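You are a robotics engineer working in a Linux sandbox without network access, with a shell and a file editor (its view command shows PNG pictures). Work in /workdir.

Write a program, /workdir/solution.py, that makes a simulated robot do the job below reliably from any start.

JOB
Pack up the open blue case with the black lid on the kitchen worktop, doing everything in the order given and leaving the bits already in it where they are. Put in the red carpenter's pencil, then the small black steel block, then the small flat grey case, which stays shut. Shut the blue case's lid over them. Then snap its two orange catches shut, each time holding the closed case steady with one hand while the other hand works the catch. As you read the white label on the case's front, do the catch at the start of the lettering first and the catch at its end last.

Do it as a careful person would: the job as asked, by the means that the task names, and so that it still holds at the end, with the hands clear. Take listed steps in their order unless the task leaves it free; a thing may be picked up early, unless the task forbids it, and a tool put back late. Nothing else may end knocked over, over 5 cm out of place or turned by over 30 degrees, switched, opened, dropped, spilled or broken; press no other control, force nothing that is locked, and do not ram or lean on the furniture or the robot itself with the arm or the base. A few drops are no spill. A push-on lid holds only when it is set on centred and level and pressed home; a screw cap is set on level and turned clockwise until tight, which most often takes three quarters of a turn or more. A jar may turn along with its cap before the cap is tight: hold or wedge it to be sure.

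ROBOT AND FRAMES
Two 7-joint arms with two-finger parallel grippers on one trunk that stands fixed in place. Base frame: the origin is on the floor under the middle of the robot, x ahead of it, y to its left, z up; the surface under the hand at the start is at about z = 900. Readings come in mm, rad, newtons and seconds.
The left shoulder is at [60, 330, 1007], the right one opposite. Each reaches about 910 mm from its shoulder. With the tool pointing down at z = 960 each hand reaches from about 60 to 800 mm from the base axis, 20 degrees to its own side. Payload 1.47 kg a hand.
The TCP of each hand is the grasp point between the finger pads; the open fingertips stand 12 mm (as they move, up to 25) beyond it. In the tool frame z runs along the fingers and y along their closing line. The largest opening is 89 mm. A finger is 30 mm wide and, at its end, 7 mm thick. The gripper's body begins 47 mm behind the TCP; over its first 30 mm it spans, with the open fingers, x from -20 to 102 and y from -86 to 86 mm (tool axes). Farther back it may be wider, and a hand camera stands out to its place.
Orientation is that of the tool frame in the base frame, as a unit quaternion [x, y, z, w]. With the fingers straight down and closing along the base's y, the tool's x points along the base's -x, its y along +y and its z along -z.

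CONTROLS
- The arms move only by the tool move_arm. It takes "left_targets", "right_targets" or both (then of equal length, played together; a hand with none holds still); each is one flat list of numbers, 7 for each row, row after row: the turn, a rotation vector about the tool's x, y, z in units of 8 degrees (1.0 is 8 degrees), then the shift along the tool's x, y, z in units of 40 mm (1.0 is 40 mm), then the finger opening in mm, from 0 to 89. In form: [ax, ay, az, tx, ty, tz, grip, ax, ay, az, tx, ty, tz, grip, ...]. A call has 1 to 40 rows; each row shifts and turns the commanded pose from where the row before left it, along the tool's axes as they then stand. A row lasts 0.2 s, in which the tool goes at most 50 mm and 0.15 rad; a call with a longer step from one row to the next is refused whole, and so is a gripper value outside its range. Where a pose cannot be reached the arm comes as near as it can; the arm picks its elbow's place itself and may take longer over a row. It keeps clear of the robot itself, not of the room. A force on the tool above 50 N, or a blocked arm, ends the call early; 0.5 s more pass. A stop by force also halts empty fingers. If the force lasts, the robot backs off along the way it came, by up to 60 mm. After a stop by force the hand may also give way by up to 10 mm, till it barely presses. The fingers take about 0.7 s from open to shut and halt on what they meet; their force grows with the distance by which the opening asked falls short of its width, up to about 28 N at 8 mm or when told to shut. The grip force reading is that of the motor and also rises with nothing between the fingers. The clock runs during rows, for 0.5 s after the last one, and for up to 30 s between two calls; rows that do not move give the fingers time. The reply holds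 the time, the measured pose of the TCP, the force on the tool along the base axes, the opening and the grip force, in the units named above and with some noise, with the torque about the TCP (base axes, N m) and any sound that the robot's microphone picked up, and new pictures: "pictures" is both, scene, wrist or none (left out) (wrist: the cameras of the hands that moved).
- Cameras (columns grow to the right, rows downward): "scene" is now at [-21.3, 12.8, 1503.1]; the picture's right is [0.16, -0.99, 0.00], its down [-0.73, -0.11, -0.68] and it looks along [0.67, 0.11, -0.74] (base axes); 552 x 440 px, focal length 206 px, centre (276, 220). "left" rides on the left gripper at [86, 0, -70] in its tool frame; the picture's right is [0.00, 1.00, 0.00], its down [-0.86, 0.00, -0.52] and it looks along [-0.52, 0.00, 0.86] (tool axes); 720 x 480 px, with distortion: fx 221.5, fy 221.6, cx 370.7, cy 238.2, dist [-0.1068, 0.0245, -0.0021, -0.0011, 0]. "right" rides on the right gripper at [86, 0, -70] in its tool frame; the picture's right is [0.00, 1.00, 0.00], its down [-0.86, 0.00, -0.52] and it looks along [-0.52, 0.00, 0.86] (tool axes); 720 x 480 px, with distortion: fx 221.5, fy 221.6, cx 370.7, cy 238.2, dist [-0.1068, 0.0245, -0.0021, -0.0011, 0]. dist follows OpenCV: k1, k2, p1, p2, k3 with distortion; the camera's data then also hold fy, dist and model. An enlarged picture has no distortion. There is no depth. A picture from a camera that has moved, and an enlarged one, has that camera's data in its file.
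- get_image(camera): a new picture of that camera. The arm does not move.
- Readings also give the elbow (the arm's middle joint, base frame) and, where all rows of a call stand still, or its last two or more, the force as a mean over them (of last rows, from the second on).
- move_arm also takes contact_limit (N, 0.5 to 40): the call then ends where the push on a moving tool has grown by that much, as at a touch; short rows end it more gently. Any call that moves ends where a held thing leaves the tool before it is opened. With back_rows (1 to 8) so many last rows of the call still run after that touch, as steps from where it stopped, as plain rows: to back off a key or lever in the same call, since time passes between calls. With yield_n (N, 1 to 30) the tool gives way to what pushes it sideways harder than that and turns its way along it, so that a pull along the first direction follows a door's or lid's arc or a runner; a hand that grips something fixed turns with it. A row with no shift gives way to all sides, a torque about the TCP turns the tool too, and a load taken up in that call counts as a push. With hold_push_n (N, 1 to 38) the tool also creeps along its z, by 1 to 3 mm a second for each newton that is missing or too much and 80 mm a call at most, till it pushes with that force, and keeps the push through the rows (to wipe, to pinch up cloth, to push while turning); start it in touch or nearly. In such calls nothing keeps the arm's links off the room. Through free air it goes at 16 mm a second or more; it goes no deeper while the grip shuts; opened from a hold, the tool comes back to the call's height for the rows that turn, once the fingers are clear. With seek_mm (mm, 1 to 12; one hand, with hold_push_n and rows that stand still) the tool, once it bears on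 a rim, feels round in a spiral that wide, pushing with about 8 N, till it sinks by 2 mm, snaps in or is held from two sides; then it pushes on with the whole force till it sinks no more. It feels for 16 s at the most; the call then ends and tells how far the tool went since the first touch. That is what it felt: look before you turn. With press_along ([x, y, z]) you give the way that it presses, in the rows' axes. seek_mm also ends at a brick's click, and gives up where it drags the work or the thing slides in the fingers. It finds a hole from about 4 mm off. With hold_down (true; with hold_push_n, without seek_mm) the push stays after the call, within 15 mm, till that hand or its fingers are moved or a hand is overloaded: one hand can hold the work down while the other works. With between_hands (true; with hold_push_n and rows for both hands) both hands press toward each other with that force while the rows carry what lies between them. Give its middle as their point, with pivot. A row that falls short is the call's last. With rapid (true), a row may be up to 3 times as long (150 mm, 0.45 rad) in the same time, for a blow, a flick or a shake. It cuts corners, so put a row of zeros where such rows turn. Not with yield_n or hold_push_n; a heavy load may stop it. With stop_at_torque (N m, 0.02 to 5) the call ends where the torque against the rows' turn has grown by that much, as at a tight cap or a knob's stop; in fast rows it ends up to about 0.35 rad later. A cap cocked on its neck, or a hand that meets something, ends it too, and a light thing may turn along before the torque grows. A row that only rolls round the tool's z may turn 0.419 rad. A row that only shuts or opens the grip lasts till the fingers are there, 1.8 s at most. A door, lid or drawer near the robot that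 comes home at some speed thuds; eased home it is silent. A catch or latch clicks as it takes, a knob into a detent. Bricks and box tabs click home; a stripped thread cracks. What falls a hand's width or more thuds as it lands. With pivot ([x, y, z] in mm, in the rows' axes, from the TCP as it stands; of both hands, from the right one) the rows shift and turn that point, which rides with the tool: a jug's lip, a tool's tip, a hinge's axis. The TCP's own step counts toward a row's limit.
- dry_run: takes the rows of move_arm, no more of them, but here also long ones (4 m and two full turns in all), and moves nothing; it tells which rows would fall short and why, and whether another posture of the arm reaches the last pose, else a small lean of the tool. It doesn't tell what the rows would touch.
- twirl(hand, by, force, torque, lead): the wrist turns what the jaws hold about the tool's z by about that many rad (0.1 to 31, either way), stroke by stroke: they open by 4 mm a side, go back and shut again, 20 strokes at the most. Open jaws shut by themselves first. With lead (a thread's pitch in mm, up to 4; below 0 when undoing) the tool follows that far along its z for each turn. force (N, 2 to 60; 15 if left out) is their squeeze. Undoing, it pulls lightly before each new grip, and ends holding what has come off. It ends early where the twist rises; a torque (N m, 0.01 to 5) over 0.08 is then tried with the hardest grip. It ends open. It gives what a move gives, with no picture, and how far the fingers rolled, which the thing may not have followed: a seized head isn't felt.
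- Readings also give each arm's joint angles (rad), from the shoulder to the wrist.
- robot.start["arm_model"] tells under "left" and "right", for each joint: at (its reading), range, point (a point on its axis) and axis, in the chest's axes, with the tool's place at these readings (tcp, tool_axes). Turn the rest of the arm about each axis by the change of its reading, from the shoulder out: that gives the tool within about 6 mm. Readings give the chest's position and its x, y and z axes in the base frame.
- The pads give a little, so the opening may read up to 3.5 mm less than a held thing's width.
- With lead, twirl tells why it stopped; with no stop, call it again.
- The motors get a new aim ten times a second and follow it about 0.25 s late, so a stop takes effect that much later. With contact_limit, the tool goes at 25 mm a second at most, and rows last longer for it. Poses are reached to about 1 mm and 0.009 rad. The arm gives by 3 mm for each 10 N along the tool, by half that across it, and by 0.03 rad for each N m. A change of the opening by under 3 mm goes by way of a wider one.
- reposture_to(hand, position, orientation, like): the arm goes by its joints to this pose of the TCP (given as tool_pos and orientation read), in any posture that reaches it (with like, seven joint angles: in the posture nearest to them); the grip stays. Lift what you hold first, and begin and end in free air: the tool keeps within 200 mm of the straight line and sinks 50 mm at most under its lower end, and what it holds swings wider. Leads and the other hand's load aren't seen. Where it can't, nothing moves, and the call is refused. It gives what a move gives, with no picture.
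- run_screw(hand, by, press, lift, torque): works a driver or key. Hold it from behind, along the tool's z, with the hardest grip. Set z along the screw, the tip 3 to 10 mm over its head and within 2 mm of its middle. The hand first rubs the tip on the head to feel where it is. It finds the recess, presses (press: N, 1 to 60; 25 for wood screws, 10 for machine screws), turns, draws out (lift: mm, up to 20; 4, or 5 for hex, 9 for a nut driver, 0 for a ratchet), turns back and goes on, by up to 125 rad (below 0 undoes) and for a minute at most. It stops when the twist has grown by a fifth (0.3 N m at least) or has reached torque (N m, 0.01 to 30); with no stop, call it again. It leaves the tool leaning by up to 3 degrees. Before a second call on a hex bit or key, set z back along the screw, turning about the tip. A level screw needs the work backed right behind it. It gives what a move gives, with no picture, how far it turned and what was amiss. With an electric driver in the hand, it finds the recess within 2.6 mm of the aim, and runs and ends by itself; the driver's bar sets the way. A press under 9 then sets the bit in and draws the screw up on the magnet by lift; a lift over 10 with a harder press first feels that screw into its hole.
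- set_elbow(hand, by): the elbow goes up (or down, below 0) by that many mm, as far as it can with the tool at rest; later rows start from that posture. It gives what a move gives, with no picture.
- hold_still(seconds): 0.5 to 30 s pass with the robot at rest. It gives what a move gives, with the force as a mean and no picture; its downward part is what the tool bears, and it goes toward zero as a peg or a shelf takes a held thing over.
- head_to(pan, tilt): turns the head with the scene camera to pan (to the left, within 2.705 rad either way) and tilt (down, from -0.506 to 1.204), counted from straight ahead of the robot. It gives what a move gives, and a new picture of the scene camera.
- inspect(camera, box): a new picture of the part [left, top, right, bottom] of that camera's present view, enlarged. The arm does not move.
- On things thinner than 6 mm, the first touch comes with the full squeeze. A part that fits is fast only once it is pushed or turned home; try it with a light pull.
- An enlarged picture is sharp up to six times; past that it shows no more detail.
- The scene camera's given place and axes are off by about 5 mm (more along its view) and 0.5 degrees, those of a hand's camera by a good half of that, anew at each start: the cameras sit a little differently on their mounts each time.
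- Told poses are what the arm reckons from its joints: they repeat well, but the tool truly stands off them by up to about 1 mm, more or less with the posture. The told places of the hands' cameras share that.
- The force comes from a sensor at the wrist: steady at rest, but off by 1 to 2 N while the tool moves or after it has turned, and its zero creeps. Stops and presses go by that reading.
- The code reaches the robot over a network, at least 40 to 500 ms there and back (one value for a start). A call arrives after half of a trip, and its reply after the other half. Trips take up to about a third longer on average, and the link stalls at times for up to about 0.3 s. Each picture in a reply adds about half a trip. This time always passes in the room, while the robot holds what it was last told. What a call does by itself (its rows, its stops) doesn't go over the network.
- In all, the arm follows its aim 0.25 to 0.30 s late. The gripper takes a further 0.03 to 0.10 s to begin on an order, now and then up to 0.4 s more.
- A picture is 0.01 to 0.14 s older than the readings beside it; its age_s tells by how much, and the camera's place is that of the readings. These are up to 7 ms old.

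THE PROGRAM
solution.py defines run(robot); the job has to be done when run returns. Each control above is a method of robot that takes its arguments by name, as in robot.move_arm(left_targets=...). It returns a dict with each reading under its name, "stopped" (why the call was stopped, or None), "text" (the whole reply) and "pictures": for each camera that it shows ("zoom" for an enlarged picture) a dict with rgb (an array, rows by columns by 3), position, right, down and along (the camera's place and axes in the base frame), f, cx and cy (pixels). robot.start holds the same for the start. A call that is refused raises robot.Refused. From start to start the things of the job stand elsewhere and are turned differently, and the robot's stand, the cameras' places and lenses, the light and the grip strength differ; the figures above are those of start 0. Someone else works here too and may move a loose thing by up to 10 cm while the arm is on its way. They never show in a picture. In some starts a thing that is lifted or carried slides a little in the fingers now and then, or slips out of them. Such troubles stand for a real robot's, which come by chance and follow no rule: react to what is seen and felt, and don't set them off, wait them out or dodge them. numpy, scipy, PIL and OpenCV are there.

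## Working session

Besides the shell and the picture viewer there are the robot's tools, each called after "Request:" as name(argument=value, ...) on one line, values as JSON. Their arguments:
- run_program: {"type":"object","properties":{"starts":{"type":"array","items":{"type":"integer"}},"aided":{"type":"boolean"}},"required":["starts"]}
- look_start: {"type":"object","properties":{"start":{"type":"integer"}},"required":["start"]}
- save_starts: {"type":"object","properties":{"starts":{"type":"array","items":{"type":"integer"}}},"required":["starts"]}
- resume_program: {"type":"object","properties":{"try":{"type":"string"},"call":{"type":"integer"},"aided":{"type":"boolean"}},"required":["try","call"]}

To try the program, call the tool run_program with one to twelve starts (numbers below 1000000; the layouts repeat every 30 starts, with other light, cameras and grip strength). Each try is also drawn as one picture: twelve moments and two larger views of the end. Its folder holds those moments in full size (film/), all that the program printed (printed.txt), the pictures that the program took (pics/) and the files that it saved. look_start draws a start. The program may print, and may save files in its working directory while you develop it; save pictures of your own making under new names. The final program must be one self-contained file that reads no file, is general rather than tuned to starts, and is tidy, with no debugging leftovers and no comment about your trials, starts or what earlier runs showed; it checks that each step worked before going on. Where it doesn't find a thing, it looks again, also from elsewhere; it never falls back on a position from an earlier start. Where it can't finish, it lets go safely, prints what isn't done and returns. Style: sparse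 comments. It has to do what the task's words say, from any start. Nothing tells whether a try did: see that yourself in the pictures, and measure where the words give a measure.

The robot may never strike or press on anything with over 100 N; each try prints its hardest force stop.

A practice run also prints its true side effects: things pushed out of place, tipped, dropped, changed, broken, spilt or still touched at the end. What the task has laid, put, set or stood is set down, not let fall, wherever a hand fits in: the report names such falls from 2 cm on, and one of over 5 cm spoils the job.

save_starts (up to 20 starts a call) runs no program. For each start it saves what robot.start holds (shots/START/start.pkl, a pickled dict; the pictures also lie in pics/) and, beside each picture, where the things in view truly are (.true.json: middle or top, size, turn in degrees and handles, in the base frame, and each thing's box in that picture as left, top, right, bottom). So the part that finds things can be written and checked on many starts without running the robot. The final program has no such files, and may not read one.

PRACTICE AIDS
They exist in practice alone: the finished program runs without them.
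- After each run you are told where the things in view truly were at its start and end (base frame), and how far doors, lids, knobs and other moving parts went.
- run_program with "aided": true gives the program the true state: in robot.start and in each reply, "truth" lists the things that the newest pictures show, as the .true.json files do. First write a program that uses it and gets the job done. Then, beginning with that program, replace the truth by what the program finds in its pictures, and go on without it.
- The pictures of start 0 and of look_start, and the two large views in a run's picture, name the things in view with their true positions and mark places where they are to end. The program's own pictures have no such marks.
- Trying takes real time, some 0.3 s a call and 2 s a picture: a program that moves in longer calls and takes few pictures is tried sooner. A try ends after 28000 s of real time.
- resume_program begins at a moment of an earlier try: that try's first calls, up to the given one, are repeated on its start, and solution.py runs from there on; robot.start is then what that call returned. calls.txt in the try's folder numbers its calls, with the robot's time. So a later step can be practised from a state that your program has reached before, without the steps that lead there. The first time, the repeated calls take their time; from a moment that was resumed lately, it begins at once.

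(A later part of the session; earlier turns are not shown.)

```bash
cd /workdir; cat src/a_geo.py src/b_things.py src/c_see.py
```

```text
"""Packs the pencil, the steel block and the grey case into the blue case, shuts its lid and snaps its catches.

Lengths are in mm and angles in rad. A pose is a 4 x 4 matrix in the base frame.
"""
import heapq
import itertools
from functools import lru_cache

import cv2
import numpy as np
from scipy.ndimage import gaussian_filter, map_coordinates, median_filter
from scipy.spatial.transform import Rotation

DEG = np.pi / 180
X, Y, Z = np.eye(3)
TABLE = 900.0
SIDE = {"left": 1, "right": -1}
WIDE = 89


class Failed(Exception):
    """A step could not be done."""


# Geometry

def unit(v):
    return np.asarray(v, float) / np.linalg.norm(v)


def wrap(angle):
    return (angle + np.pi) % (2 * np.pi) - np.pi


def shift(x, y, z):
    pose = np.eye(4)
    pose[:3, 3] = x, y, z
    return pose


def turn(vector):
    pose = np.eye(4)
    pose[:3, :3] = cv2.Rodrigues(np.asarray(vector, float))[0]
    return pose


def swing(a, b):
    """The shortest turn from direction a to direction b."""
    axis = np.cross(a, b)
    return axis / (np.linalg.norm(axis) + 1e-12) * np.arctan2(np.linalg.norm(axis), a @ b)


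def rotvec(pose):
    return Rotation.from_matrix(pose[:3, :3]).as_rotvec()


def flat(x, y, yaw, z=TABLE):
    return shift(x, y, z) @ turn(Z * yaw)


def yaw_of(pose):
    return np.arctan2(pose[1, 0], pose[0, 0])


def apply(pose, points):
    return np.asarray(points, float) @ pose[:3, :3].T + pose[:3, 3]


def inverse(pose):
    return np.linalg.inv(pose)


def apart(a, b):
    return np.linalg.norm(a[:3, 3] - b[:3, 3])


def lifted(pose, by):
    return shift(0, 0, by) @ pose


@lru_cache(maxsize=None)
def box_surface(size, spacing):
    axes = [np.linspace(-0.5, 0.5, int(np.ceil(s / spacing)) + 1) for s in size]
    grid = np.stack(np.meshgrid(*axes), -1).reshape(-1, 3)
    return grid[np.abs(grid).max(1) > 0.499] * size


class Box:
    def __init__(self, pose, size):
        self.pose, self.size = pose, np.abs(np.array(size, float))
        self.centre = pose[:3, 3]

    def moved(self, pose):
        return Box(pose @ self.pose, self.size)

    def grown(self, by):
        return Box(self.pose, self.size + 2 * np.asarray(by))

    def points(self, spacing=1e6):
        return apply(self.pose, box_surface(tuple(self.size), spacing))

    def distance(self, points):
        d = np.abs((points - self.centre) @ self.pose[:3, :3]) - self.size / 2
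        return np.linalg.norm(np.maximum(d, 0), axis=-1) + np.minimum(d.max(-1), 0)


def span(x, y, z):
    low, high = np.array([x, y, z], float).T
    return Box(shift(*(low + high) / 2), high - low)


def strut(a, b, width, depth):
    a, b = np.array(a, float), np.array(b, float)
    return Box(shift(*(a + b) / 2) @ turn(swing(Z, b - a)), (width, depth, np.linalg.norm(b - a)))


# The hand, in its tool frame

def tip(gap):
    """How far the fingertips stand beyond the TCP."""
    return np.sqrt(55 ** 2 - (gap / 2 - 9.5) ** 2) - 30


def fingers(gap):
    g, t = gap / 2, tip(gap)
    return [part for s in (1, -1) for part in (span((-16, 16), (s * g, s * (g + 7)), (t - 41, t)),
                                               span((-8, 8), (s * (g + 7), s * (g + 14)), (t - 44, t - 9)))]


def gripper(gap):
    g, t = gap / 2, tip(gap)
    y, z = (np.interp(gap, [0, 25, 45, 76, 89], v) for v in ([52, 63, 70, 79, 83], [-44, -50, -55, -67, -74]))
    parts = fingers(gap) + [span((-26, 33), (-52, 52), (-90, -48)), span((-38, 38), (-52, 52), (-160, -90))]
    for s in (1, -1):
        parts += [strut((0, s * (g + 10), t - 42), (0, s * 20, -76), 28, 15),
                  strut((0, s * (g + 12), t - 47), (0, s * y, z), 16, 17),
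                  strut((0, s * y, z), (0, s * 40, -90), 16, 15)]
    return parts


@lru_cache(maxsize=None)
def hand_points(gap):
    camera = [strut((86, 0, -70), (102, 0, -96), 30, 30), strut((36, 0, -125), (86, 0, -95), 12, 12)]
    return np.vstack([b.points(6 if i < 4 else 10) for i, b in enumerate(gripper(gap) + camera)])


# The things. The blue case's frame lies under its middle, with x toward the hinge; its label reads from +y to -y.

SIZES = {"pencil": [(150, 13, 8)],
         "steel block": [(35, 20, 18), (20, 18, 35)],
         "grey case": [(110, 70, 31)]}
FLOOR, RIM, INNER = 5, 70, np.array([106, 146])
SHELL = span((-110, 110), (-150, 150), (0, RIM - 4))
SHUT_CASE = span((-110, 110), (-150, 150), (0, 78))
BIT = span((-41, -25), (-11, 11), (0, 22)), span((-25, 41), (-5, 5), (0, 12))
WALLS = [wall for s in (1, -1) for wall in (span((s * 106, s * 110), (-150, 150), (0, RIM)),
                                            span((-110, 110), (s * 146, s * 150), (0, RIM)))]
LID_TOP, TAB_END = 80, 236
CATCH_Y = {"left": 96, "right": -96}
LID_OPEN, CATCH_OPEN = 95 * DEG, 45 * DEG
WORKTOP = span((200, 1100), (-1000, 1000), (TABLE - 100, TABLE))
CUPBOARD = span((540, 1100), (-1000, 1000), (TABLE + 470, TABLE + 900))


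def bulk(name, box):
    """The box with room for the pencil's point."""
    return box.grown((20 * (name == "pencil"), 0, 0))


def lid_frame(angle):
    return shift(110, 0, 74) @ turn(Y * angle)


def catch_frame(side, angle):
    return shift(-115, CATCH_Y[side], 48) @ turn(-Y * angle)


def lid_parts(case, angle):
    parts = span((-220, 0), (-150, 150), (0, 6)), span((-TAB_END, -220), (-30, 30), (0, 6))
    return [part.moved(case @ lid_frame(angle)) for part in parts]


def catch_parts(case, side, angle):
    parts = span((-4, 0), (-18, 18), (0, 38)), span((-4, 15), (-18, 18), (34, 38))
    return [part.moved(case @ catch_frame(side, angle)) for part in parts]


# Seeing

ORANGE = 0.45


class View:
    """A hand camera's picture freed of distortion, as colour ratios balanced on the gripper's housing at its foot."""

    def __init__(self, picture, offset=0.0):
        rgb = np.asarray(picture["rgb"], np.float32)
        h, w = rgb.shape[:2]
        white = np.median(rgb[-h // 10:, 2 * w // 5:3 * w // 5], (0, 1)) + 1
        lens = np.array([[picture["f"], 0, picture["cx"]], [0, picture["fy"], picture["cy"]], [0, 0, 1]], float)
        self.K = lens + np.outer([40, 30, 0], Z)
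        u, v = cv2.initUndistortRectifyMap(lens, np.array(picture["dist"], float), None, self.K,
                                           (w + 80, h + 60), cv2.CV_32FC1)
        rgb = cv2.remap(rgb * white.mean() / white, u, v, cv2.INTER_LINEAR, borderMode=cv2.BORDER_REPLICATE)
        self.hidden = (u < 1) | (v < 1) | (u > w - 2) | (v > h - 2)
        self.eye = np.array(picture["position"], float) + offset
        self.axes = np.array([picture["right"], picture["down"], picture["along"]], float)
        self.log = np.log(cv2.GaussianBlur(rgb, (0, 0), 0.8) + 6)
        r, g, b = np.moveaxis(self.log, -1, 0)
        self.dark, self.blue, self.red = -(r + g + b) / 3, b - r, r - g
        self.inky = self.dark + 1.5 * self.blue

    def depth(self, points):
        return (points - self.eye) @ self.axes[2]

    def project(self, points):
        p = (points - self.eye) @ self.axes.T @ self.K.T
        return p[..., :2] / np.maximum(p[..., 2:], 1e-3)

    def scale(self, point):
        """Pixels for each mm at this point."""
        return self.K[0, 0] / max(self.depth(point), 20)

    def on_level(self, pixels, z):
        rays = np.c_[pixels, np.ones(len(pixels))] @ inverse(self.K).T @ self.axes
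        return self.eye + rays * (z - self.eye[2]) / np.minimum(rays[:, 2:], -1e-3)

    def cover(self, boxes):
        mask = np.zeros(self.hidden.shape, np.uint8)
        for box in boxes:
            points = box.points(12)
            points = points[self.depth(points) > 5]
            if len(points):
                cv2.fillConvexPoly(mask, cv2.convexHull(self.project(points).round().astype(np.int32)), 1)
        return mask > 0


def sample(image, pixels):
    return map_coordinates(image, [pixels[..., 1], pixels[..., 0]], order=1, mode="nearest")


def masked(mask, pixels):
    return map_coordinates(mask, [pixels[..., 1], pixels[..., 0]], order=0, cval=1)


def outline(view, box):
    """Points of a box's outline in its own frame, and their outward normals in the picture."""
    eye, half = apply(inverse(box.pose), view.eye), box.size / 2
    points, normals = [np.zeros((0, 3))], [np.zeros((0, 2))]
    for i, sj, sk in itertools.product(range(3), (1, -1), (1, -1)):
        j, k = (i + 1) % 3, (i + 2) % 3
        if (sj * eye[j] > half[j]) == (sk * eye[k] > half[k]):
            continue
        n = int(np.clip(box.size[i] * view.scale(box.centre) / 2, 2, 120))
        edge = np.zeros((n, 3))
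        edge[:, i], edge[:, j], edge[:, k] = (np.arange(n) + 0.5 - n / 2) / n * 1.8 * half[i], sj * half[j], sk * half[k]
        plane = np.cross(edge[0] - eye, np.eye(3)[i])
        plane *= np.sign(plane @ edge[0])
        points.append(edge)
        normals.append(np.tile(unit((view.axes @ box.pose[:3, :3] @ plane)[:2]), (n, 1)))
    return np.vstack(points), np.vstack(normals)


class Fit:
    """Adjusts x until the outline of the boxes shape(x) lies where the image falls off outward.

    The search narrows from reach (mm). seen is the share of the outline that is in view, match the share of that
    which lies on an edge, and contrast the typical height of that edge.
    """

    def __init__(self, view, image, shape, x, reach, hidden, least=0.15):
        self.x, self.seen, self.match, self.contrast = np.array(x, float), 0.0, 0.0, 0.0
        for narrow in (1, 1, 0.6, 0.4, 0.25, 0.15):
            self.boxes = shape(self.x)
            scale = view.scale(self.boxes[0].centre)
            local, normals = zip(*(outline(view, box) for box in self.boxes))

            def pixels(values):
                return np.vstack([view.project(apply(box.pose, p)) for box, p in zip(shape(values), local)])

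            at, normals = pixels(self.x), np.vstack(normals)
            use = ~masked(hidden, at) & ~masked(hidden, at + 2 * normals)
            if use.sum() < 8:
                self.match = 0.0
                return
            at, normals = at[use], normals[use]
            width = np.clip(max(reach * narrow, 2) * scale, 3, 60)
            steps = np.arange(-width - 2, width + 2.1, 0.5)
            across = at[:, None] + steps[:, None] * normals[:, None]
            profile = gaussian_filter(sample(image, across), (min(len(at) / 60, 2), 1))
            fall = np.where(masked(hidden, across[:, 4:-4]), 0, profile[:, 2:-6] - profile[:, 6:-2])
            best = (fall * (1 - 0.3 * (steps[4:-4] / width) ** 2)).argmax(1)
            rows = np.arange(len(at))
            miss, height = steps[4:-4][best], profile[rows, best] - profile[rows, best + 8]
            J = np.array([((pixels(self.x + d)[use] - at) * normals).sum(1) / 1e-3 for d in np.eye(len(x)) * 1e-3]).T
            damping = np.diag(1e-3 * (J ** 2).sum(0) + 0.05 * scale ** 2)
            step = np.zeros(len(x))
            for spread in (1, 0.5, 0.3, 0.2):
                weight = np.clip(height / least - 0.5, 0, 1) / (1 + ((miss - J @ step) / (spread * width)) ** 2)
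                step = np.linalg.solve(J.T * weight @ J + damping, J.T * weight @ miss)
            self.x = self.x + step
            on_edge = (np.abs(miss - J @ step) < 0.8 + 1.5 * scale) & (height > least)
            self.seen, self.match, self.contrast = use.mean(), on_edge.mean(), np.median(height)
        self.boxes = shape(self.x)


def rectangle(points):
    """Middle, length, width and direction of the least rectangle round the points."""
    middle, (a, b), angle = cv2.minAreaRect(points[:, :2].astype(np.float32))
    return np.array(middle), max(a, b), min(a, b), (angle + 90 * (b > a)) * DEG


def blobs(view, mask, z):
    """The rectangles, at height z, of those patches of the mask that lie within the arms' range."""
    contours = cv2.findContours(mask.astype(np.uint8), cv2.RETR_LIST, cv2.CHAIN_APPROX_SIMPLE)[0]
    found = [rectangle(view.on_level(contour[:, 0], z)) for contour in contours if cv2.contourArea(contour) >= 15]
    return [blob for blob in found if 200 < blob[0][0] < 950 and abs(blob[0][1]) < 850]


def camera_offset(view, tool, gap):
    """How far a hand's camera sits off its told place, in tool axes, from where it shows the open fingers."""
    pads = [pad.grown([-0.3, 0, -0.5]) for pad in fingers(gap)[::2]]
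    hidden = view.hidden | view.cover([part.grown(2).moved(tool) for part in gripper(gap)[4:]])
    fit = Fit(view, view.dark, lambda x: [pad.moved(tool @ shift(*-x)) for pad in pads], [0, 0, 0], 6, hidden)
    return fit.x, fit.match


def floor_plan(view, image, case, height):
    """A grid of 1 mm over the inside of the case at this height, and the image's values there."""
    axes = [np.arange(-half, half + 1.0) for half in INNER - 8]
    grid = np.stack(np.meshgrid(*axes, [height], indexing="ij"), -1)[:, :, 0]
    return grid, sample(image, view.project(apply(case, grid)))


def is_open(view, case):
    return floor_plan(view, (view.blue - 0.35) * ~view.hidden, case, RIM)[1].sum() > 0


def fit_case(view, guess, reach, shut):
    """Fits x, y and yaw; the height is left free as well, to take up the camera's error of scale."""
    hidden = view.hidden | (cv2.dilate(view.red, np.ones((7, 7))) > ORANGE)
    image, body = (view.inky, SHUT_CASE) if shut else (view.blue, SHELL)
    fit = Fit(view, image, lambda x: [body.moved(flat(*x))], [*guess, TABLE], reach, hidden)
    *fit.x, height = fit.x
    fit.match *= abs(height - TABLE) < 20 and is_open(view, flat(*fit.x)) != shut
    return fit


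def case_guesses(view, shut):
    if shut:
        catches = [middle for middle, length, width, _ in blobs(view, view.red > ORANGE, TABLE + RIM)
                   if 30 < length < 90 and width > 12]
        return [[*(a + b) / 2 + 125 * unit([b[1] - a[1], a[0] - b[0]]), np.arctan2(a[0] - b[0], b[1] - a[1])]
                for a, b in itertools.permutations(catches, 2) if 150 < b[1] - a[1] < 220]
    mask = cv2.morphologyEx(((view.blue > 0.5) & ~view.hidden).astype(np.uint8), cv2.MORPH_OPEN, np.ones((3, 3)))
    return [[*middle, yaw] for middle, length, width, _ in blobs(view, mask, TABLE + 55)
            if length > 220 and width > 150 for yaw in (0, -0.3, 0.3)]


def find_case(view, last, shut):
    """The pose of the blue case, or None."""
    known = [] if last is None else [[*last[:2, 3], yaw_of(last)]]
    for guess in known:
        fit = fit_case(view, guess, 10, shut)
        find_case.info = fit.match, fit.seen
        if fit.match > 0.65 and fit.seen > 0.3:
            return flat(*fit.x)
    fits = [fit_case(view, guess, 40, shut) for guess in known + case_guesses(view, shut)]
    if fits:
        fit = fit_case(view, max(fits, key=lambda f: f.match * f.seen).x, 8, shut)
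        find_case.info = fit.match, fit.seen
        if fit.match > 0.65 and fit.seen > 0.5:
            return flat(*fit.x)
    return None


def catch_angle(view, case, side):
    orange, angles = view.red > ORANGE, np.arange(0, 81, 5) * DEG
    near = view.cover([span((-170, -80), (CATCH_Y[side] - 30, CATCH_Y[side] + 30), (45, 90)).moved(case)]) & ~view.hidden
    covers = [view.cover(catch_parts(case, side, angle)) for angle in angles]
    overlap = [(cover & orange & near).sum() / (((cover | orange) & near).sum() + 1) for cover in covers]
    if max(overlap) < 0.4:
        raise Failed(f"the {side} catch was not seen")
    return angles[np.argmax(overlap)]


def backdrop(plan):
    return cv2.resize(median_filter(plan[::4, ::4], 13), plan.shape[::-1])


def find_bits(view, case):
    """Boxes, in the case's frame, round the dark heads and the bright shanks of the bits."""
    grid, image = floor_plan(view, view.log[..., 2], case, FLOOR + 11)
    image = np.clip(image - backdrop(image), -0.4, 0.4)
    patch = grid[:91, :91] - grid[45, 45] + 6 * Z
    yaws, scores, boxes = np.arange(0, 360, 3) * DEG, [], []
    for yaw in yaws:
        head, shank = (part.moved(turn(Z * yaw)).distance(patch) for part in BIT)
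        pattern = np.select([head < 0, shank < -1, (shank > 1) & (shank < 6)], [-1, 1, -0.4])
        scores.append(cv2.filter2D(image, -1, pattern / np.abs(pattern).sum(), borderType=cv2.BORDER_CONSTANT))
    best, turns = np.max(scores, 0), np.argmax(scores, 0)
    while best.max() > 0.13:
        cell = np.unravel_index(best.argmax(), best.shape)
        pose = flat(*grid[cell][:2], yaws[turns[cell]], FLOOR)
        head, shank = (part.moved(pose) for part in BIT)
        boxes += [head, shank]
        best[(Box(pose, (160, 50, 50)).distance(grid) < 0) | (head.distance(grid) < 34)] = 0
    return boxes


def find_inside(view, case, name, contents):
    """The box of the named thing in the case's frame, if it lies in there, or None."""
    size = SIZES[name][0]
    grid, image = floor_plan(view, view.red if name == "pencil" else -view.blue, case, FLOOR + size[2])
    image = cv2.GaussianBlur(image, (0, 0), 1.5)
    ground = backdrop(image) if name == "steel block" else np.percentile(image, 35, axis=1, keepdims=True)
    mask = image - ground > {"pencil": 0.55, "steel block": 0.14, "grey case": 0.17}[name]
    find_inside.dbg = image - ground
    for box in contents * (name == "steel block"):
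        mask &= box.grown([3, 3, 50]).distance(grid) > 0
    mask = cv2.morphologyEx(mask.astype(np.uint8), cv2.MORPH_OPEN, np.ones((size[1] // 2,) * 2), borderValue=0)
    patch = max(cv2.findContours(mask, cv2.RETR_EXTERNAL, cv2.CHAIN_APPROX_SIMPLE)[0], key=cv2.contourArea, default=None)
    find_inside.info = 0 if patch is None else cv2.contourArea(patch) / size[0] / size[1]
    if patch is None or cv2.contourArea(patch) < 0.35 * size[0] * size[1]:
        return None
    middle, _, _, yaw = rectangle(grid[patch[:, 0, 1], patch[:, 0, 0]])
    column = Box(flat(*middle, yaw, 0), (size[0] - 8, size[1] - 8, 200))
    level = max([FLOOR] + [box.points()[:, 2].max() for box in contents if column.distance(box.points(4)).min() < 0])
    return Box(lifted(column.pose, level + size[2] / 2), size)


def fit_thing(view, image, name, size, guess, hidden):
    """A score from 0 to 1 for the named thing lying near the guessed x, y and yaw, and its box."""
    fit = Fit(view, image, lambda x: [Box(flat(*x, TABLE + size[2] / 2), size)], guess, 4 + size[1] / 6, hidden)
    box = fit.boxes[0]
    if fit.match < 0.65 or fit.seen < 0.55:
        return 0, box
    inside = view.cover([box.grown(-2)]) & ~hidden
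    around = view.cover([box.grown([22, 22, 0])]) & ~view.cover([box.grown([8, 8, 0])]) & ~hidden
    if not inside.any() or not around.any():
        return 0, box
    ground = np.median(view.log[around], 0)
    r, g, b = np.median(view.log[inside], 0) - ground
    clutter = np.percentile(np.abs(view.log[around] - ground).max(1), 75)
    box.info = np.round([fit.match, fit.seen, fit.contrast, r - g, g, b - g, clutter, size[2], view.scale(box.centre)], 2)
    alike = {"pencil": r - g > 0.3 and g - b < 0.5 * (r - g),
             "steel block": g < -0.35 and b - r > -0.02 and clutter < 0.4,
             "grey case": -1.0 < g < -0.2 and b - r > 0.05 and clutter < 0.45}[name] and np.ptp(ground) < 0.25
    return alike * fit.match * fit.seen ** 0.5 * np.clip(fit.contrast, 0, 1) ** 0.25 / (1 + clutter), box


def sightings(view, name, hidden, last):
    """Boxes on the worktop that may be the named thing, the likeliest first."""
    image = view.red if name == "pencil" else view.inky
    smooth = cv2.GaussianBlur(image, (0, 0), 0.8)
    cuts = (0.3, 0.45, 0.6) if name == "pencil" else np.arange(*np.percentile(smooth, [10, 99.99]), 0.1)
    guesses, tried = [(size, [*last.centre[:2], yaw_of(last.pose)]) for size in SIZES[name] if last], []
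    for cut, size in itertools.product(cuts, SIZES[name]):
        for middle, length, width, yaw in blobs(view, (smooth > cut) & ~hidden, TABLE + 0.7 * size[2]):
            slack = 10 + size[2] * np.linalg.norm(middle - view.eye[:2]) / (view.eye[2] - TABLE)
            key = np.r_[middle, length, size[2], 20 * np.cos(2 * yaw), 20 * np.sin(2 * yaw)]
            if not (0.55 * size[0] < length < 1.2 * size[0] + slack and 0.55 * size[1] < width < 1.1 * size[1] + slack) \
                    or any(np.abs(key - earlier).max() < 6 for earlier in tried):
                continue
            tried.append(key)
            short = (size[0] - length) / 2
            starts = [(0, 0)] if name == "pencil" else [(0, 0), (0, 0.7), (0, -0.7), (0, np.pi / 2)]
            for along, spin in starts + [(short, 0), (-short, 0)] * int(abs(short) > 5):
                guesses.append((size, [*middle + along * np.array([np.cos(yaw), np.sin(yaw)]), yaw + spin]))
    fits = sorted((fit_thing(view, image, name, *guess, hidden) for guess in guesses), key=lambda fit: -fit[0])
    sightings.info = [score for score, _ in fits]
    return [with_own_catch(view, box) if name == "grey case" else box for score, box in fits if score > 0.35]


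def with_own_catch(view, box):
    """The grey case's box, widened on the side where its lighter catch stands out."""
    def shade(x, y):
        return np.median(sample(view.dark, view.project(Box(box.pose @ shift(x, y, 17), (9, 3, 1)).points(1))))

    left, right = ((shade(-18, y) + shade(18, y)) / 2 - shade(0, y) for y in (31.5, -31.5))
    wide = Box(box.pose @ shift(0, 3 * np.sign(left - right), 0), box.size + [0, 6, 0])
    wide.info = np.r_[box.info, left - right]
    return wide


def is_bare(view, points):
    """Whether the worktop runs on unbroken along these points."""
    pixels = view.project(points)
    shade = gaussian_filter(sample(view.dark, pixels), 1.0)
    return not masked(view.hidden, pixels).any() and np.abs(shade[4:] - shade[:-4]).max() < 0.13
```

```bash
cd /workdir; cat src/d_plan.py src/e_rig.py
```

```text
# Planning

SHOULDER = {hand: np.array([60.0, 330 * side, 1007]) for hand, side in SIDE.items()}
DOWN = turn(X * np.pi)
WRIST, WRIST_OFFSET, FOREARM, UPPER_ARM = 247, 76, 351, 297
CARRY = 105
LOOK_DOWN = 31 * DEG
LOOKOUTS = [(x, y * side) for x, y in ((600, 330), (400, 200), (450, 480), (720, 440)) for side in (1, -1)]


def aimed(point, heading, tilt):
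    """Tool pose with the fingers down, leaning by tilt toward the heading, where the camera is."""
    return shift(*point) @ turn(Z * heading) @ DOWN @ turn(Y * tilt)


def lean_twist(hand, pose):
    """Splits an orientation into its lean from straight down and its twist, counted within the wrist's range."""
    lean = swing(-Z, pose[:3, 2])
    dx, dy, _ = pose[:3, 3] - SHOULDER[hand]
    bearing = np.arctan2(dy, dx)
    return lean, bearing + wrap(yaw_of(turn(-lean) @ pose) - bearing)


def between(hand, a, b, step):
    """Poses from a (left out) to b."""
    ends = np.array([np.r_[p[:3, 3], np.hstack(lean_twist(hand, p))] for p in (a, b)])
    d = ends[1] - ends[0]
    n = int(max(np.linalg.norm(d[:3]) / step, np.linalg.norm(d[3:]) / min(0.1, step / 200))) + 1
    return [shift(*v[:3]) @ turn(v[3:6]) @ turn(Z * v[6]) @ DOWN for v in np.linspace(*ends, n + 1)[1:]]


def through(hand, poses, step):
    return [p for a, b in zip(poses, poses[1:]) for p in between(hand, a, b, step)]


def wrist_joint(hand, points, along):
    back = points - WRIST * along
    aside = SHOULDER[hand] - back
    aside = aside - (aside @ along)[..., None] * along
    return back + WRIST_OFFSET * aside / np.linalg.norm(aside, axis=-1, keepdims=True)


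def spare_reach(hand, pose, points=None):
    """Above 0 where the arm easily reaches the pose, or these points in its orientation."""
    points = pose[:3, 3] if points is None else points
    stretch = np.linalg.norm(wrist_joint(hand, points, pose[:3, 2]) - SHOULDER[hand], axis=-1)
    d = points - SHOULDER[hand]
    twist = np.abs(wrap(lean_twist(hand, pose)[1] - np.arctan2(d[..., 1], d[..., 0]))) / DEG
    return np.minimum(np.minimum(638 - stretch, stretch - 160), 135 - twist)


def clearance(hand, pose, gap, obstacles, held=None):
    """Least distance of the hand, its load, the wrist and the forearm from the obstacles."""
    along = pose[:3, 2]
    joint = wrist_joint(hand, pose[:3, 3], along)
    home, stretch = unit(SHOULDER[hand] - joint), np.linalg.norm(SHOULDER[hand] - joint)
    cos = np.clip((FOREARM ** 2 + stretch ** 2 - UPPER_ARM ** 2) / (2 * FOREARM * stretch), -1, 1)
    forearm = cos * home + np.sqrt(1 - cos ** 2) * unit(Z - home[2] * home)
    across = unit(np.cross(forearm, along))
    balls = [pose[:3, 3] - back * along for back in (200, WRIST)] + [joint + 170 * forearm]
    balls += [joint + a * forearm + s * b * across for a, b in ((0, 75), (85, 55)) for s in (-1, 0, 1)]
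    points = hand_points(gap) if held is None else np.vstack([hand_points(gap), held.points(8)])
    points, balls = apply(pose, points), np.array(balls)
    return min(min(box.distance(points).min(), box.distance(balls).min() - 55) for box in obstacles)


def route(hand, a, b, gap, obstacles, held=None):
    """The poses by which the hand gets from a to b clear of the obstacles, searched on a lattice of shifts and turns."""

    def margins(pose):
        return np.array([clearance(hand, pose, gap, obstacles, held), spare_reach(hand, pose)])

    def needed(pose):
        return np.min([[25, 0]] + [at_end + 0.1 * apart(pose, end) for end, at_end in ends], 0)

    def clear(p, q):
        poses = between(hand, p, q, 20)
        return all((margins(pose) >= needed(pose)).all() for pose in poses[2::5] + poses)

    def pose_at(cell):
        pose = straight[round(cell[3] / 3 * (len(straight) - 1))].copy()
        pose[:3, 3] = a[:3, 3] + 50 * np.array(cell[:3])
        return pose

    ends = [(end, margins(end) - [3, 10]) for end in (a, b)]
    straight = [a] + between(hand, a, b, 20)
    queue, known = [(0, [(0, 0, 0, 0)])], set()
    while queue and len(known) < 500:
        cells = heapq.heappop(queue)[1]
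        way = [pose_at(cell) for cell in cells]
        if cells[-1] in known or len(way) > 1 and not clear(*way[-2:]):
            continue
        known.add(cells[-1])
        if clear(way[-1], b):
            way.append(b)
            for i in range(len(way) - 2, 0, -1):
                if clear(way[i - 1], way[i + 1]):
                    del way[i]
            return way[1:]
        for cell in cells[-1] + np.vstack([np.eye(4, dtype=int), -np.eye(4, dtype=int)]):
            if 0 <= cell[3] <= 3:
                heapq.heappush(queue, (40 * len(cells) + apart(pose_at(cell), b), cells + [tuple(cell)]))
    raise Failed(f"there is no clear way for the {hand} hand")


def plan_look(place, obstacles):
    """A hand and its pose for a look down on this place."""
    ways = []
    for (hand, side), back, out in itertools.product(SIDE.items(), range(0, 400, 50), range(0, 200, 50)):
        pose = aimed([max(place[0] - back, 300), place[1] + side * out, TABLE + 180], 0, LOOK_DOWN)
        ways.append((abs(back - 50) + out - side * place[1], hand, pose))
    for _, hand, pose in sorted(ways, key=lambda way: way[0]):
        if spare_reach(hand, pose) > 0 and clearance(hand, pose, WIDE, obstacles) > 30:
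            return hand, pose
    raise Failed("there is no place to look from")


class Grasp:
    """A way to take a thing: the tool pose, the opening before it, and the thing's box in the tool frame."""

    def __init__(self, thing, quarter, offset, tilt, play, height):
        self.width = thing.size[1 - quarter % 2]
        self.opening, self.on_surface = min(WIDE, round(self.width + play)), height < 2
        pose = thing.pose @ turn(Z * quarter * np.pi / 2) @ aimed([offset, 0, height / 2], 0, tilt * DEG)
        pose = pose @ shift(0, 0, (thing.size[2] - height) / 2 - tip(self.width))
        tips = np.vstack([pad.points() for gap in (self.opening, self.width) for pad in fingers(gap)])
        lowest = apply(pose, tips)[:, 2].min() + 2 * abs(np.sin(tilt * DEG))
        base = thing.centre[2] - thing.size[2] / 2
        self.pose = lifted(pose, base + height - lowest)
        self.near = self.pose @ shift(0, 0, -30)
        self.hover = lifted(self.near, 40)
        self.high = lifted(self.pose, TABLE + CARRY - base)
        self.held = thing.moved(inverse(self.pose))


def grasp_choices(name):
    """(cost, arguments of Grasp), the plainest first."""
    ways = {"pencil": ((0, 2), (0, 14, -14, 28, -28, 42, -42), (0, 8, 16, 24, 32, -8), (20, 12), (1,)),
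            "steel block": ((0, 1, 2, 3), (0,), (0, 8, 16, 24, 32, 40, -8), (22, 12), (2,)),
            "grey case": ((0, 2), (0, 8, -8), (0, 8, 16, 24, 32), (19,), (12,))}[name]
    return sorted((3 * (way[0] % 2) + abs(way[1]) / 5 + abs(way[2]) / 4 + 5 * (way[3] < 15), way)
                  for way in itertools.product(*ways))


CELL = 2.0
GRID = np.stack(np.meshgrid(*(np.arange(-h, h + 1, CELL) for h in INNER), indexing="ij"), -1)


def stamp(points):
    """The cells of the case's floor under the hull of these points."""
    mask = np.zeros(GRID.shape[:2], np.uint8)
    cells = ((points[:, :2] + INNER) / CELL)[:, ::-1]
    return cv2.fillConvexPoly(mask, cv2.convexHull(cells.round().astype(np.int32)), 1)


def best_spot(hand, name, held, release, case, contents):
    """Score and tool pose, in the case's frame, of the best place for the held thing: level, with room for the hand."""
    heights = np.full(GRID.shape[:2], FLOOR, np.uint8)
    for box in contents:
        heights = np.maximum(heights, stamp(box.points()) * np.uint8(round(box.points()[:, 2].max())))

    def highest(points):
        return cv2.dilate(heights, stamp(points)).astype(float)

    def within(points, margin):
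        return ((GRID + points[:, :2].max(0) < INNER - margin) & (GRID + points[:, :2].min(0) > margin - INNER)).all(-1)

    best = -np.inf, None
    length, width, height = held.size
    for quarter in range(4):
        thing = Box(flat(0, 0, quarter * np.pi / 2, height / 2), held.size)
        tool = thing.pose @ inverse(held.pose)
        rest = highest(bulk(name, thing).points())
        good = (rest + height < RIM - 6) & within(bulk(name, thing).points(), 2)
        for a, b in itertools.product((1, -1), repeat=2):
            corner = span((a * length / 12, a * length / 2.2), (b * width / 12, b * width / 2.2), (0, 1))
            good &= highest(corner.moved(thing.pose).points()) > rest - 2
        for part in fingers(release):
            points = part.moved(tool).points(4)
            for low, high in ((-9, 10), (10, 20), (20, 27), (27, 60)):
                layer = points[(points[:, 2] >= low) & (points[:, 2] < high)]
                if len(layer) and good.any():
                    good &= highest(layer) <= rest + max(0, layer[:, 2].min() - 3)
        points = apply(tool, hand_points(release))
        for level in np.unique(rest[good]):
            good &= (rest != level) | within(points[points[:, 2] + level < RIM + 4], 2)
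        good &= GRID[..., 0] + points[:, 0].max() < INNER[0] - 2
        room = CELL * cv2.distanceTransform(good.astype(np.uint8), cv2.DIST_L2, 5)
        above = apply(case, np.dstack([GRID, np.full_like(rest, CARRY)]) + tool[:3, 3])
        good &= (room > 2.5) & within(thing.points(), 12) & (spare_reach(hand, case @ tool, above) > 0)
        room = cv2.GaussianBlur(room, (3, 3), 0)
        score = np.minimum(room, 8) + room / 20 - (rest - FLOOR) * (0.4 if name == "grey case" else 1)
        score = np.where(good, score - np.linalg.norm(GRID - [-50, 50 * SIDE[hand]], axis=-1) / 200, -np.inf)
        cell = np.unravel_index(score.argmax(), score.shape)
        if score[cell] > best[0]:
            best = score[cell], shift(*GRID[cell], rest[cell]) @ tool
    return best


def release_gap(name, width):
    return min(WIDE, round(width) + (14 if name == "grey case" else 6))


def plan_transfer(name, thing, case, contents, obstacles):
    """The hand and the grasp with which the thing is best taken and put in the case."""
    best, scores = (np.inf, None, None), {}
    for hand, side in sorted(SIDE.items(), key=lambda item: -item[1] * (thing.centre[1] - case[1, 3])):
        for cost, way in grasp_choices(name):
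            cost += 25 * (side * (thing.centre[1] - case[1, 3]) < 0)
            if cost >= best[0]:
                break
            grasp = Grasp(thing, *way)
            poses = grasp.pose, grasp.hover, grasp.high
            if min(spare_reach(hand, pose) for pose in poses) < 0:
                continue
            room = min(clearance(hand, pose, grasp.opening, obstacles) for pose in poses)
            cost += 3 * max(0, 10 - room)
            if room < 5 or cost >= best[0]:
                continue
            hold = hand, way[0] % 2, way[1], way[2]
            if hold not in scores:
                scores[hold], _ = best_spot(hand, name, grasp.held, release_gap(name, grasp.width), case, contents)
            score = scores[hold]
            cost += 2 * max(0, (0 if name == "grey case" else 4) - score)
            if cost < best[0]:
                best = cost, hand, grasp
                grasp.info = way, round(room, 1), round(score, 1), round(cost, 1)
    return best[1:]


def plan_drag(name, thing, obstacles, view):
    """A hand, its pose on top of the thing, and the shift that slides the thing into the open."""
    top, outline_points = thing.centre + Z * thing.size[2] / 2, bulk(name, thing).points(8)

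    def room(points):
        return min(box.distance(points).min() for box in obstacles)

    def worth(move):
        reach = max(spare_reach(hand, aimed(top + move + CARRY * Z, 0, 0)) for hand in SIDE)
        return min(room(top + move + np.outer((0, 80, 160), Z)), 100) + min(reach, 0) / 2 - np.linalg.norm(move) / 10

    moves = [length * turn(Z * way)[:3, 0] for length in (30, 50, 70, 100) for way in np.arange(12) * 30 * DEG]
    for move in sorted((move for move in moves if worth(move) > worth(0 * X) + 10), key=worth, reverse=True):
        ahead = [top[0], top[1], TABLE] + np.outer(np.arange(np.linalg.norm(move) + 15 + thing.size[1] / 2), unit(move))
        ahead = ahead[~masked(view.cover([bulk(name, thing).grown(8)]), view.project(ahead))]
        swept = np.vstack([outline_points + share * move for share in np.linspace(0, 1, 12)])
        if room(swept) < min(8, room(outline_points) - 1) or len(ahead) > 4 and not is_bare(view, ahead):
            continue
        ways = []
        for hand, heading, tilt in itertools.product(SIDE, np.arange(24) * 15 * DEG, (0, 12, 24, 36)):
            pose = aimed(top, heading, tilt * DEG) @ shift(13 * (tilt > 0), 0, -tip(0))
            poses = pose, lifted(pose, 80), shift(*move) @ pose
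            if min(spare_reach(hand, p) for p in poses) > 0:
                free = min(clearance(hand, p, 0, obstacles) for p in poses)
                ways += [(min(free, 14) - tilt / 4 + 3 * np.sign(SIDE[hand] * top[1]), hand, pose)] * int(free > 3)
        if ways:
            return *max(ways, key=lambda way: way[0])[1:], move
    raise Failed(f"no hand can get at the {name}")


# The robot

class Rig:
    def __init__(self, robot):
        self.robot, self.now, self.heard = robot, robot.start, ""
        self.opening = dict.fromkeys(SIDE, WIDE)
        self.offsets = {hand: [] for hand in SIDE}

    def pose(self, hand):
        return shift(*self.now[hand + "_tool_pos"]) @ turn(Rotation.from_quat(self.now[hand + "_orientation"]).as_rotvec())

    def gap(self, hand):
        return int(np.clip(round(self.now[hand + "_finger_gap"]), 0, WIDE))

    def miss(self, hand, pose):
        return apart(self.pose(hand), pose)

    def play(self, hand, steps, **options):
        """Runs the steps as rows, and tells whether all of them ran."""
        rows = [[*rotvec(s) / (8 * DEG), *s[:3, 3] / 40, self.opening[hand]] for s in steps]
        self.heard = ""
        for i in range(0, len(rows), 40):
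            self.now = self.robot.move_arm(**{hand + "_targets": np.ravel(rows[i:i + 40]).tolist()}, **options)
            self.heard += "".join(line for line in self.now["text"].splitlines() if line.startswith("heard"))
            if self.now["stopped"]:
                return False
        return True

    def move(self, hand, *poses, step=35, **options):
        path = [self.pose(hand)]
        path += through(hand, [*path, *poses], step)
        return self.play(hand, [inverse(a) @ b for a, b in zip(path, path[1:])], **options)

    def rest(self, hand, rows=5, **options):
        return self.play(hand, [np.eye(4)] * rows, **options)

    def grip(self, hand, opening):
        if opening != self.opening[hand]:
            self.opening[hand] = opening
            self.rest(hand, 2)

    def view(self, hand):
        picture = self.robot.get_image(camera=hand)["pictures"][hand]
        tool, gap, offsets = self.pose(hand), self.gap(hand), self.offsets[hand]
        if gap >= WIDE - 1 and tool[2, 3] < TABLE + 300:
            offset, match = camera_offset(View(picture), tool, gap)
            if match > 0.72:
                offsets.append(offset)
        view = View(picture, tool[:3, :3] @ np.median(offsets or [np.zeros(3)], 0))
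        view.hidden |= view.cover([part.grown(1.5 if side == hand else 5).moved(self.pose(side))
                                   for side in SIDE for part in gripper(self.gap(side))])
        return view
```

```bash
cd /workdir; cat src/f_job.py
```

```text
# The job

TRIES = 7
OVERVIEW = aimed([-98, 0, 160], 0, LOOK_DOWN)


def other(hand):
    return "left" if hand == "right" else "right"


class Job:
    def __init__(self, robot):
        self.rig = Rig(robot)
        self.case, self.lid, self.catches = None, LID_OPEN, dict.fromkeys(SIDE, CATCH_OPEN)
        self.loose, self.packed, self.bits, self.held = {}, {}, [], dict.fromkeys(SIDE)
        self.last_place, self.glimpses, self.transfer = {}, {name: [] for name in SIZES}, None

    def case_parts(self):
        if self.case is None:
            return []
        parts = [wall.moved(self.case) for wall in WALLS] + lid_parts(self.case, self.lid)
        return parts + [part for side in SIDE for part in catch_parts(self.case, side, self.catches[side])]

    def obstacles(self, but=None):
        return [CUPBOARD] + self.case_parts() + [bulk(name, box) for name, box in self.loose.items() if name != but]

    def contents(self):
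        return self.bits + [bulk(name, box) for name, box in self.packed.items()]

    # Moving

    def go(self, hand, *poses, **options):
        if not self.rig.move(hand, *poses, **options):
            raise Failed(f"the {hand} hand was stopped: {self.rig.now['stopped']}")
        if self.rig.miss(hand, poses[-1]) > 5:
            self.rig.move(hand, poses[-1], **options)
        if self.rig.miss(hand, poses[-1]) > 10:
            raise Failed(f"the {hand} hand fell short of its aim")

    def go_by_case(self, hand, *poses, **options):
        self.go(hand, *[self.case @ pose for pose in poses], **options)

    def travel(self, hand, pose):
        gap, held = max(self.rig.gap(hand), self.rig.opening[hand]), self.held[hand]
        if self.rig.miss(hand, pose) > 2 or np.linalg.norm(rotvec(inverse(pose) @ self.rig.pose(hand))) > DEG:
            way = route(hand, self.rig.pose(hand), pose, gap, self.obstacles() + [WORKTOP], held)
            self.go(hand, *way, step=22 if held else 35)

    def park(self, hand):
        pose = aimed([400, 420 * SIDE[hand], TABLE + 250], 0, LOOK_DOWN)
        if self.rig.miss(hand, pose) > 20:
            self.travel(hand, pose)

    def arrive(self, hand, pose, camera):
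        """Goes to a pose in the case's frame, and follows the case if the camera then shows that it has moved."""
        for _ in range(3):
            self.travel(hand, self.case @ pose)
            view = self.look(camera)
            if not view.shows_case:
                self.travel(camera, self.case @ shift(-50, 50 * SIDE[camera], 70) @ OVERVIEW)
                self.look(camera)
            elif self.rig.miss(hand, self.case @ pose) < 10:
                return view
        raise Failed("the blue case was not seen")

    def heading(self, hand, point):
        """The direction, in the case's frame, in which the arm reaches for this point of it."""
        dx, dy, _ = point - apply(inverse(self.case), SHOULDER[hand])
        return np.clip(np.arctan2(dy, dx), -50 * DEG, 50 * DEG)

    def back_off(self):
        self.withdraw()
        for hand in SIDE:
            pose = self.rig.pose(hand)
            if clearance(hand, pose, self.rig.gap(hand), self.case_parts() + [WORKTOP]) < 15:
                self.rig.move(hand, pose @ shift(0, 0, -60), step=5, contact_limit=10)

    # Looking

    def note_case(self, view):
        for lid in (LID_OPEN, 0) if len(self.packed) == len(SIZES) else (LID_OPEN,):
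            case = find_case(view, self.case, shut=not lid)
            if case is not None:
                overhead = np.linalg.norm(view.eye[:2] - case[:2, 3]) < 80
                if self.case is None or overhead or np.abs(apply(case - self.case, SHELL.points())).max() > 12:
                    self.case = case
                self.lid = lid
                return True
        return False

    def is_credible(self, name, box, view):
        """Whether a sighting lies near where the thing last was, or agrees with one made from elsewhere."""
        return name in self.last_place and np.linalg.norm((box.centre - self.last_place[name])[:2]) < 150 or any(
            np.linalg.norm(place - box.centre) < 14 and np.linalg.norm(eye - view.eye) > 100
            for eye, place in self.glimpses[name])

    def note_things(self, view):
        hidden = view.hidden | view.cover([box.grown(3) for box in [SHELL.moved(self.case), *self.case_parts()]])
        for name in [name for name in reversed(SIZES) if name not in self.packed]:
            box = last = self.loose.pop(name, None)
            if not last or np.linalg.norm(last.centre - view.eye) < 350:
                found = sightings(view, name, hidden, last)
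                box = next((box for box in found if self.is_credible(name, box, view)), None)
                self.glimpses[name] += [(view.eye, box.centre) for box in found]
                if last and not box and masked(hidden, view.project(last.points(10))).mean() > 0.2:
                    box = last
            if box:
                self.loose[name], self.last_place[name] = box, box.centre
                hidden = hidden | view.cover([box.grown(3)])

    def look(self, hand):
        view = self.rig.view(hand)
        if self.held[hand]:
            view.hidden |= view.cover([self.held[hand].grown(8).moved(self.rig.pose(hand))])
        view.shows_case = self.note_case(view)
        if self.case is not None and not self.held[hand]:
            self.note_things(view)
        return view

    def look_down(self, hand):
        self.park(other(hand))
        self.travel(hand, self.case @ OVERVIEW)
        self.rig.grip(hand, WIDE)
        return self.arrive(hand, OVERVIEW, hand)

    def look_at(self, place):
        hand, pose = plan_look(place, self.obstacles())
        self.park(other(hand))
        self.travel(hand, pose)
        self.rig.grip(hand, WIDE)
        return self.look(hand)

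    def survey(self):
        for hand in SIDE:
            self.note_case(self.rig.view(hand))
        for hand in SIDE:
            self.park(hand)
            self.look(hand)
        for hand in SIDE:
            if self.case is None:
                self.travel(hand, aimed([330, 120 * SIDE[hand], TABLE + 280], 0, LOOK_DOWN))
                self.look(hand)
                self.park(hand)
        if self.case is None:
            raise Failed("the blue case was not found")
        self.bits = find_bits(self.look_down("left"), self.case)

    def seen_inside(self, name, hand):
        box = find_inside(self.look_down(hand), self.case, name, self.contents())
        if box:
            self.packed[name] = box
            self.loose.pop(name, None)
        return bool(box)

    def search(self, name):
        """Looks from one place after another until the thing is seen, on the worktop or in the case."""
        if name in self.last_place:
            self.look_at(self.last_place[name])
        if name in self.loose or self.seen_inside(name, "right"):
            return
        for place in LOOKOUTS:
            if name not in self.loose:
                self.look_at(place)
        if name not in self.loose:
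            raise Failed(f"the {name} was not found")

    # Packing

    def approach(self, name):
        """Brings a hand over the thing, and returns it with its grasp once a close look agrees with the one before."""
        last = None
        for _ in range(8):
            thing = self.loose[name]
            hand, grasp = plan_transfer(name, thing, self.case, self.contents(), self.obstacles(but=name))
            if grasp is None:
                self.draw_out(name)
                last = None
            else:
                self.park(other(hand))
                self.rig.grip(hand, min(grasp.opening, self.rig.opening[hand]))
                self.travel(hand, grasp.hover)
                self.rig.grip(hand, grasp.opening)
                if last and apart(thing.pose, last.pose) < 12:
                    return hand, grasp
                self.look(hand)
                last = thing
            if self.loose.get(name, thing) is thing:
                self.loose.pop(name, None)
                raise Failed(f"the {name} was not where it had been seen")
        raise Failed(f"the {name} could not be got at")

    def draw_out(self, name):
        """Slides a thing that lies too close to others into the open, with the shut fingertips on its top."""
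        view = self.look_at(self.last_place[name])
        if name not in self.loose:
            return
        hand, top, move = plan_drag(name, self.loose[name], self.obstacles(but=name), view)
        self.park(other(hand))
        self.rig.grip(hand, 0)
        self.travel(hand, lifted(top, 80))
        self.go(hand, lifted(top, 8), step=5, contact_limit=4)
        if not self.rig.move(hand, lifted(top, -6), step=2, contact_limit=3):
            self.rig.rest(hand, hold_push_n=6)
            self.rig.move(hand, shift(*move) @ self.rig.pose(hand), step=5, hold_push_n=6)
        self.go(hand, lifted(self.rig.pose(hand), 80), step=15)
        self.look_at(self.last_place[name] + move)

    def holds(self, hand, grasp):
        return -8 <= self.rig.gap(hand) - grasp.width <= 3

    def take(self, name, hand, grasp):
        self.rig.move(hand, grasp.near, grasp.pose @ shift(0, 0, -6), step=5, contact_limit=5)
        if self.rig.miss(hand, grasp.pose) < 9:
            self.rig.move(hand, lifted(grasp.pose, -3 * grasp.on_surface), step=2, contact_limit=3)
        if self.rig.miss(hand, grasp.pose) > 6:
            raise Failed(f"the fingers met something beside the {name}")
        if self.rig.now["stopped"]:
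            self.rig.move(hand, lifted(self.rig.pose(hand), 1))
        self.rig.grip(hand, 0)
        if not self.holds(hand, grasp):
            raise Failed(f"the fingers missed the {name}")
        self.held[hand] = bulk(name, grasp.held)
        self.go(hand, grasp.high, step=15)

    def lower(self, hand, pose):
        """Goes down to the pose until the held thing touches, and tells whether that was at about its height."""
        if self.rig.move(hand, lifted(pose, 8), step=5, contact_limit=5):
            self.rig.move(hand, lifted(pose, -12), step=2, contact_limit=3)
        return self.rig.pose(hand)[2, 3] < pose[2, 3] + 16

    def put(self, name, hand, grasp):
        release = release_gap(name, grasp.width)
        spot = best_spot(hand, name, grasp.held, release, self.case, self.contents())[1]
        if spot is None:
            raise Failed(f"there is no room for the {name}")
        above = lifted(spot, grasp.high[2, 3] - TABLE - spot[2, 3])
        self.arrive(hand, above, hand)
        self.travel(hand, self.case @ above)
        if not self.holds(hand, grasp):
            raise Failed(f"the {name} slipped")
        if not self.lower(hand, self.case @ spot):
            raise Failed(f"the {name} met something on its way in")
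        self.rig.grip(hand, release)
        self.held[hand] = None

    def withdraw(self):
        """Ends a transfer with the hand raised; a thing that it still holds is first set back where it lay."""
        if not self.transfer:
            return
        name, hand, grasp = self.transfer

        def rise():
            pose = self.rig.pose(hand)
            self.go(hand, lifted(pose, max(0, grasp.high[2, 3] - pose[2, 3])), step=18)

        if self.held[hand]:
            self.rig.rest(hand)
        if self.rig.opening[hand] == 0 and self.rig.gap(hand) > 3:
            if self.held[hand]:
                rise()
                self.travel(hand, grasp.high)
                self.lower(hand, grasp.pose)
            self.rig.grip(hand, release_gap(name, self.rig.gap(hand) + 2))
        self.held[hand], self.transfer, self.last_place[name] = None, None, self.rig.pose(hand)[:3, 3]
        self.go(hand, self.rig.pose(hand) @ shift(0, 0, -25), step=8)
        rise()

    def pack(self, name):
        if name not in self.loose:
            self.search(name)
        if name in self.packed:
            return
        hand, grasp = self.approach(name)
        self.transfer = name, hand, grasp
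        del self.loose[name]
        self.take(name, hand, grasp)
        self.put(name, hand, grasp)
        self.withdraw()
        if not self.seen_inside(name, hand):
            raise Failed(f"the {name} was not seen in the case")

    # Shutting

    def lower_lid(self):
        """The left hand brings the lid down by its edge, and the right one eases it home under its tab."""
        def at_edge(angle, back=0):
            lid, along = lid_frame(angle * DEG), unit([0.34, -0.94, -0.15])
            pose, across = shift(*apply(lid, [-180, 150, 3]) - back * along), unit(np.cross(along, lid[:3, 0]))
            pose[:3, :3] = np.c_[np.cross(across, along), across, along]
            return pose

        def under_tab(angle, drop=0, back=0):
            point = apply(lid_frame(angle * DEG), [-TAB_END - 8, 10, 0]) - [back, 0, drop]
            return aimed(point, 25 * DEG, 45 * DEG) @ shift(-15.5, 0, 0)

        self.travel("right", self.case @ shift(0, -280, 40) @ OVERVIEW)
        self.rig.grip("left", WIDE)
        self.arrive("left", at_edge(95, 70), "right")
        self.rig.grip("right", 0)
        self.go_by_case("left", at_edge(95), step=5, contact_limit=4)
        self.rig.opening["left"] = 36
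        self.go_by_case("left", *[at_edge(angle) for angle in range(90, 29, -5)], step=12)
        self.lid = 27 * DEG
        self.travel("right", self.case @ under_tab(22, 10, 40))
        self.go_by_case("right", under_tab(22, 10), under_tab(22), step=10)
        self.go_by_case("left", at_edge(22), step=6)
        self.rig.opening["left"] = 50
        self.go_by_case("left", at_edge(22, 70), step=15)
        self.go_by_case("right", *[under_tab(angle) for angle in range(20, 3, -4)], step=6)
        self.go_by_case("right", under_tab(0), under_tab(0, 6), step=3)
        self.lid = 0
        self.go_by_case("right", under_tab(0, 6, 28), under_tab(0, -70, 35), step=15)

    def shut_lid(self):
        self.look_down("right")
        if self.lid:
            self.lower_lid()
            self.look_down("right")
        if self.lid:
            raise Failed("the lid is still open")

    def snap(self, side):
        """One hand presses the shut case down on the worktop while the other pushes the catch on its own side home."""
        holder = other(side)

        def on_lid(height):
            return aimed([-55, 85 * SIDE[holder], LID_TOP + height], 0, 0) @ shift(0, 0, -tip(0))

        def on_catch(angle, out=0):
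            point = apply(catch_frame(side, angle * DEG), [-2, 0, 32]) - out * X
            heading = self.heading(side, catch_frame(side, 0)[:3, 3])
            return aimed(point - 7 * abs(np.sin(heading)) * X, heading, 25 * DEG) @ shift(-15, 0, 1 - tip(0))

        def is_shut(clicked):
            self.catches[side] = catch_angle(self.rig.view(side), self.case, side)
            return self.catches[side] < (27 if clicked else 12) * DEG

        ready = lifted(on_catch(70, 25), 80)
        self.rig.opening = dict.fromkeys(SIDE, 0)
        self.park(side)
        self.arrive(holder, on_lid(40), holder)
        self.go_by_case(holder, on_lid(15), step=10)
        if self.rig.move(holder, self.case @ on_lid(-8), step=2, contact_limit=3):
            raise Failed("the lid was not felt")
        if self.rig.miss(holder, self.case @ on_lid(0)) > 7:
            raise Failed("the lid is not right down")
        self.rig.rest(holder, hold_push_n=20, hold_down=True)
        self.travel(side, self.case @ ready)
        if not is_shut(False):
            self.go_by_case(side, on_catch(70, 25), on_catch(70, 10), step=12)
            for angle in (60, 45, 30, 20, 15, 10, 5, 0, -5):
                free = self.rig.move(side, self.case @ on_catch(angle), step=3, contact_limit=6)
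                clicked = "click" in self.rig.heard
                if clicked or not free:
                    break
            self.go_by_case(side, on_catch(30, 30), ready, step=12)
            if not is_shut(clicked):
                raise Failed(f"the {side} catch did not take")
        self.go_by_case(holder, on_lid(60), step=12)

    def clear_hands(self):
        self.back_off()
        for hand in SIDE:
            self.park(hand)

    def attempt(self, step, *arguments):
        for retry in range(TRIES):
            try:
                if retry:
                    self.back_off()
                step(*arguments)
                return True
            except (Failed, self.rig.robot.Refused) as trouble:
                print(trouble)
        return False


def run(robot):
    job = Job(robot)
    steps = [("find the blue case", job.survey)]
    steps += [(f"put in the {name}", job.pack, name) for name in SIZES]
    steps += [("shut the lid", job.shut_lid)]
    steps += [(f"snap the {side} catch", job.snap, side) for side in ("left", "right")]
    while steps and job.attempt(*steps[0][1:]):
        steps.pop(0)
    if not job.attempt(job.clear_hands):
        steps.append(("take the hands clear",))
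    print("Not done: " + ", ".join(step[0] for step in steps) if steps else "The case is packed and latched.")
```

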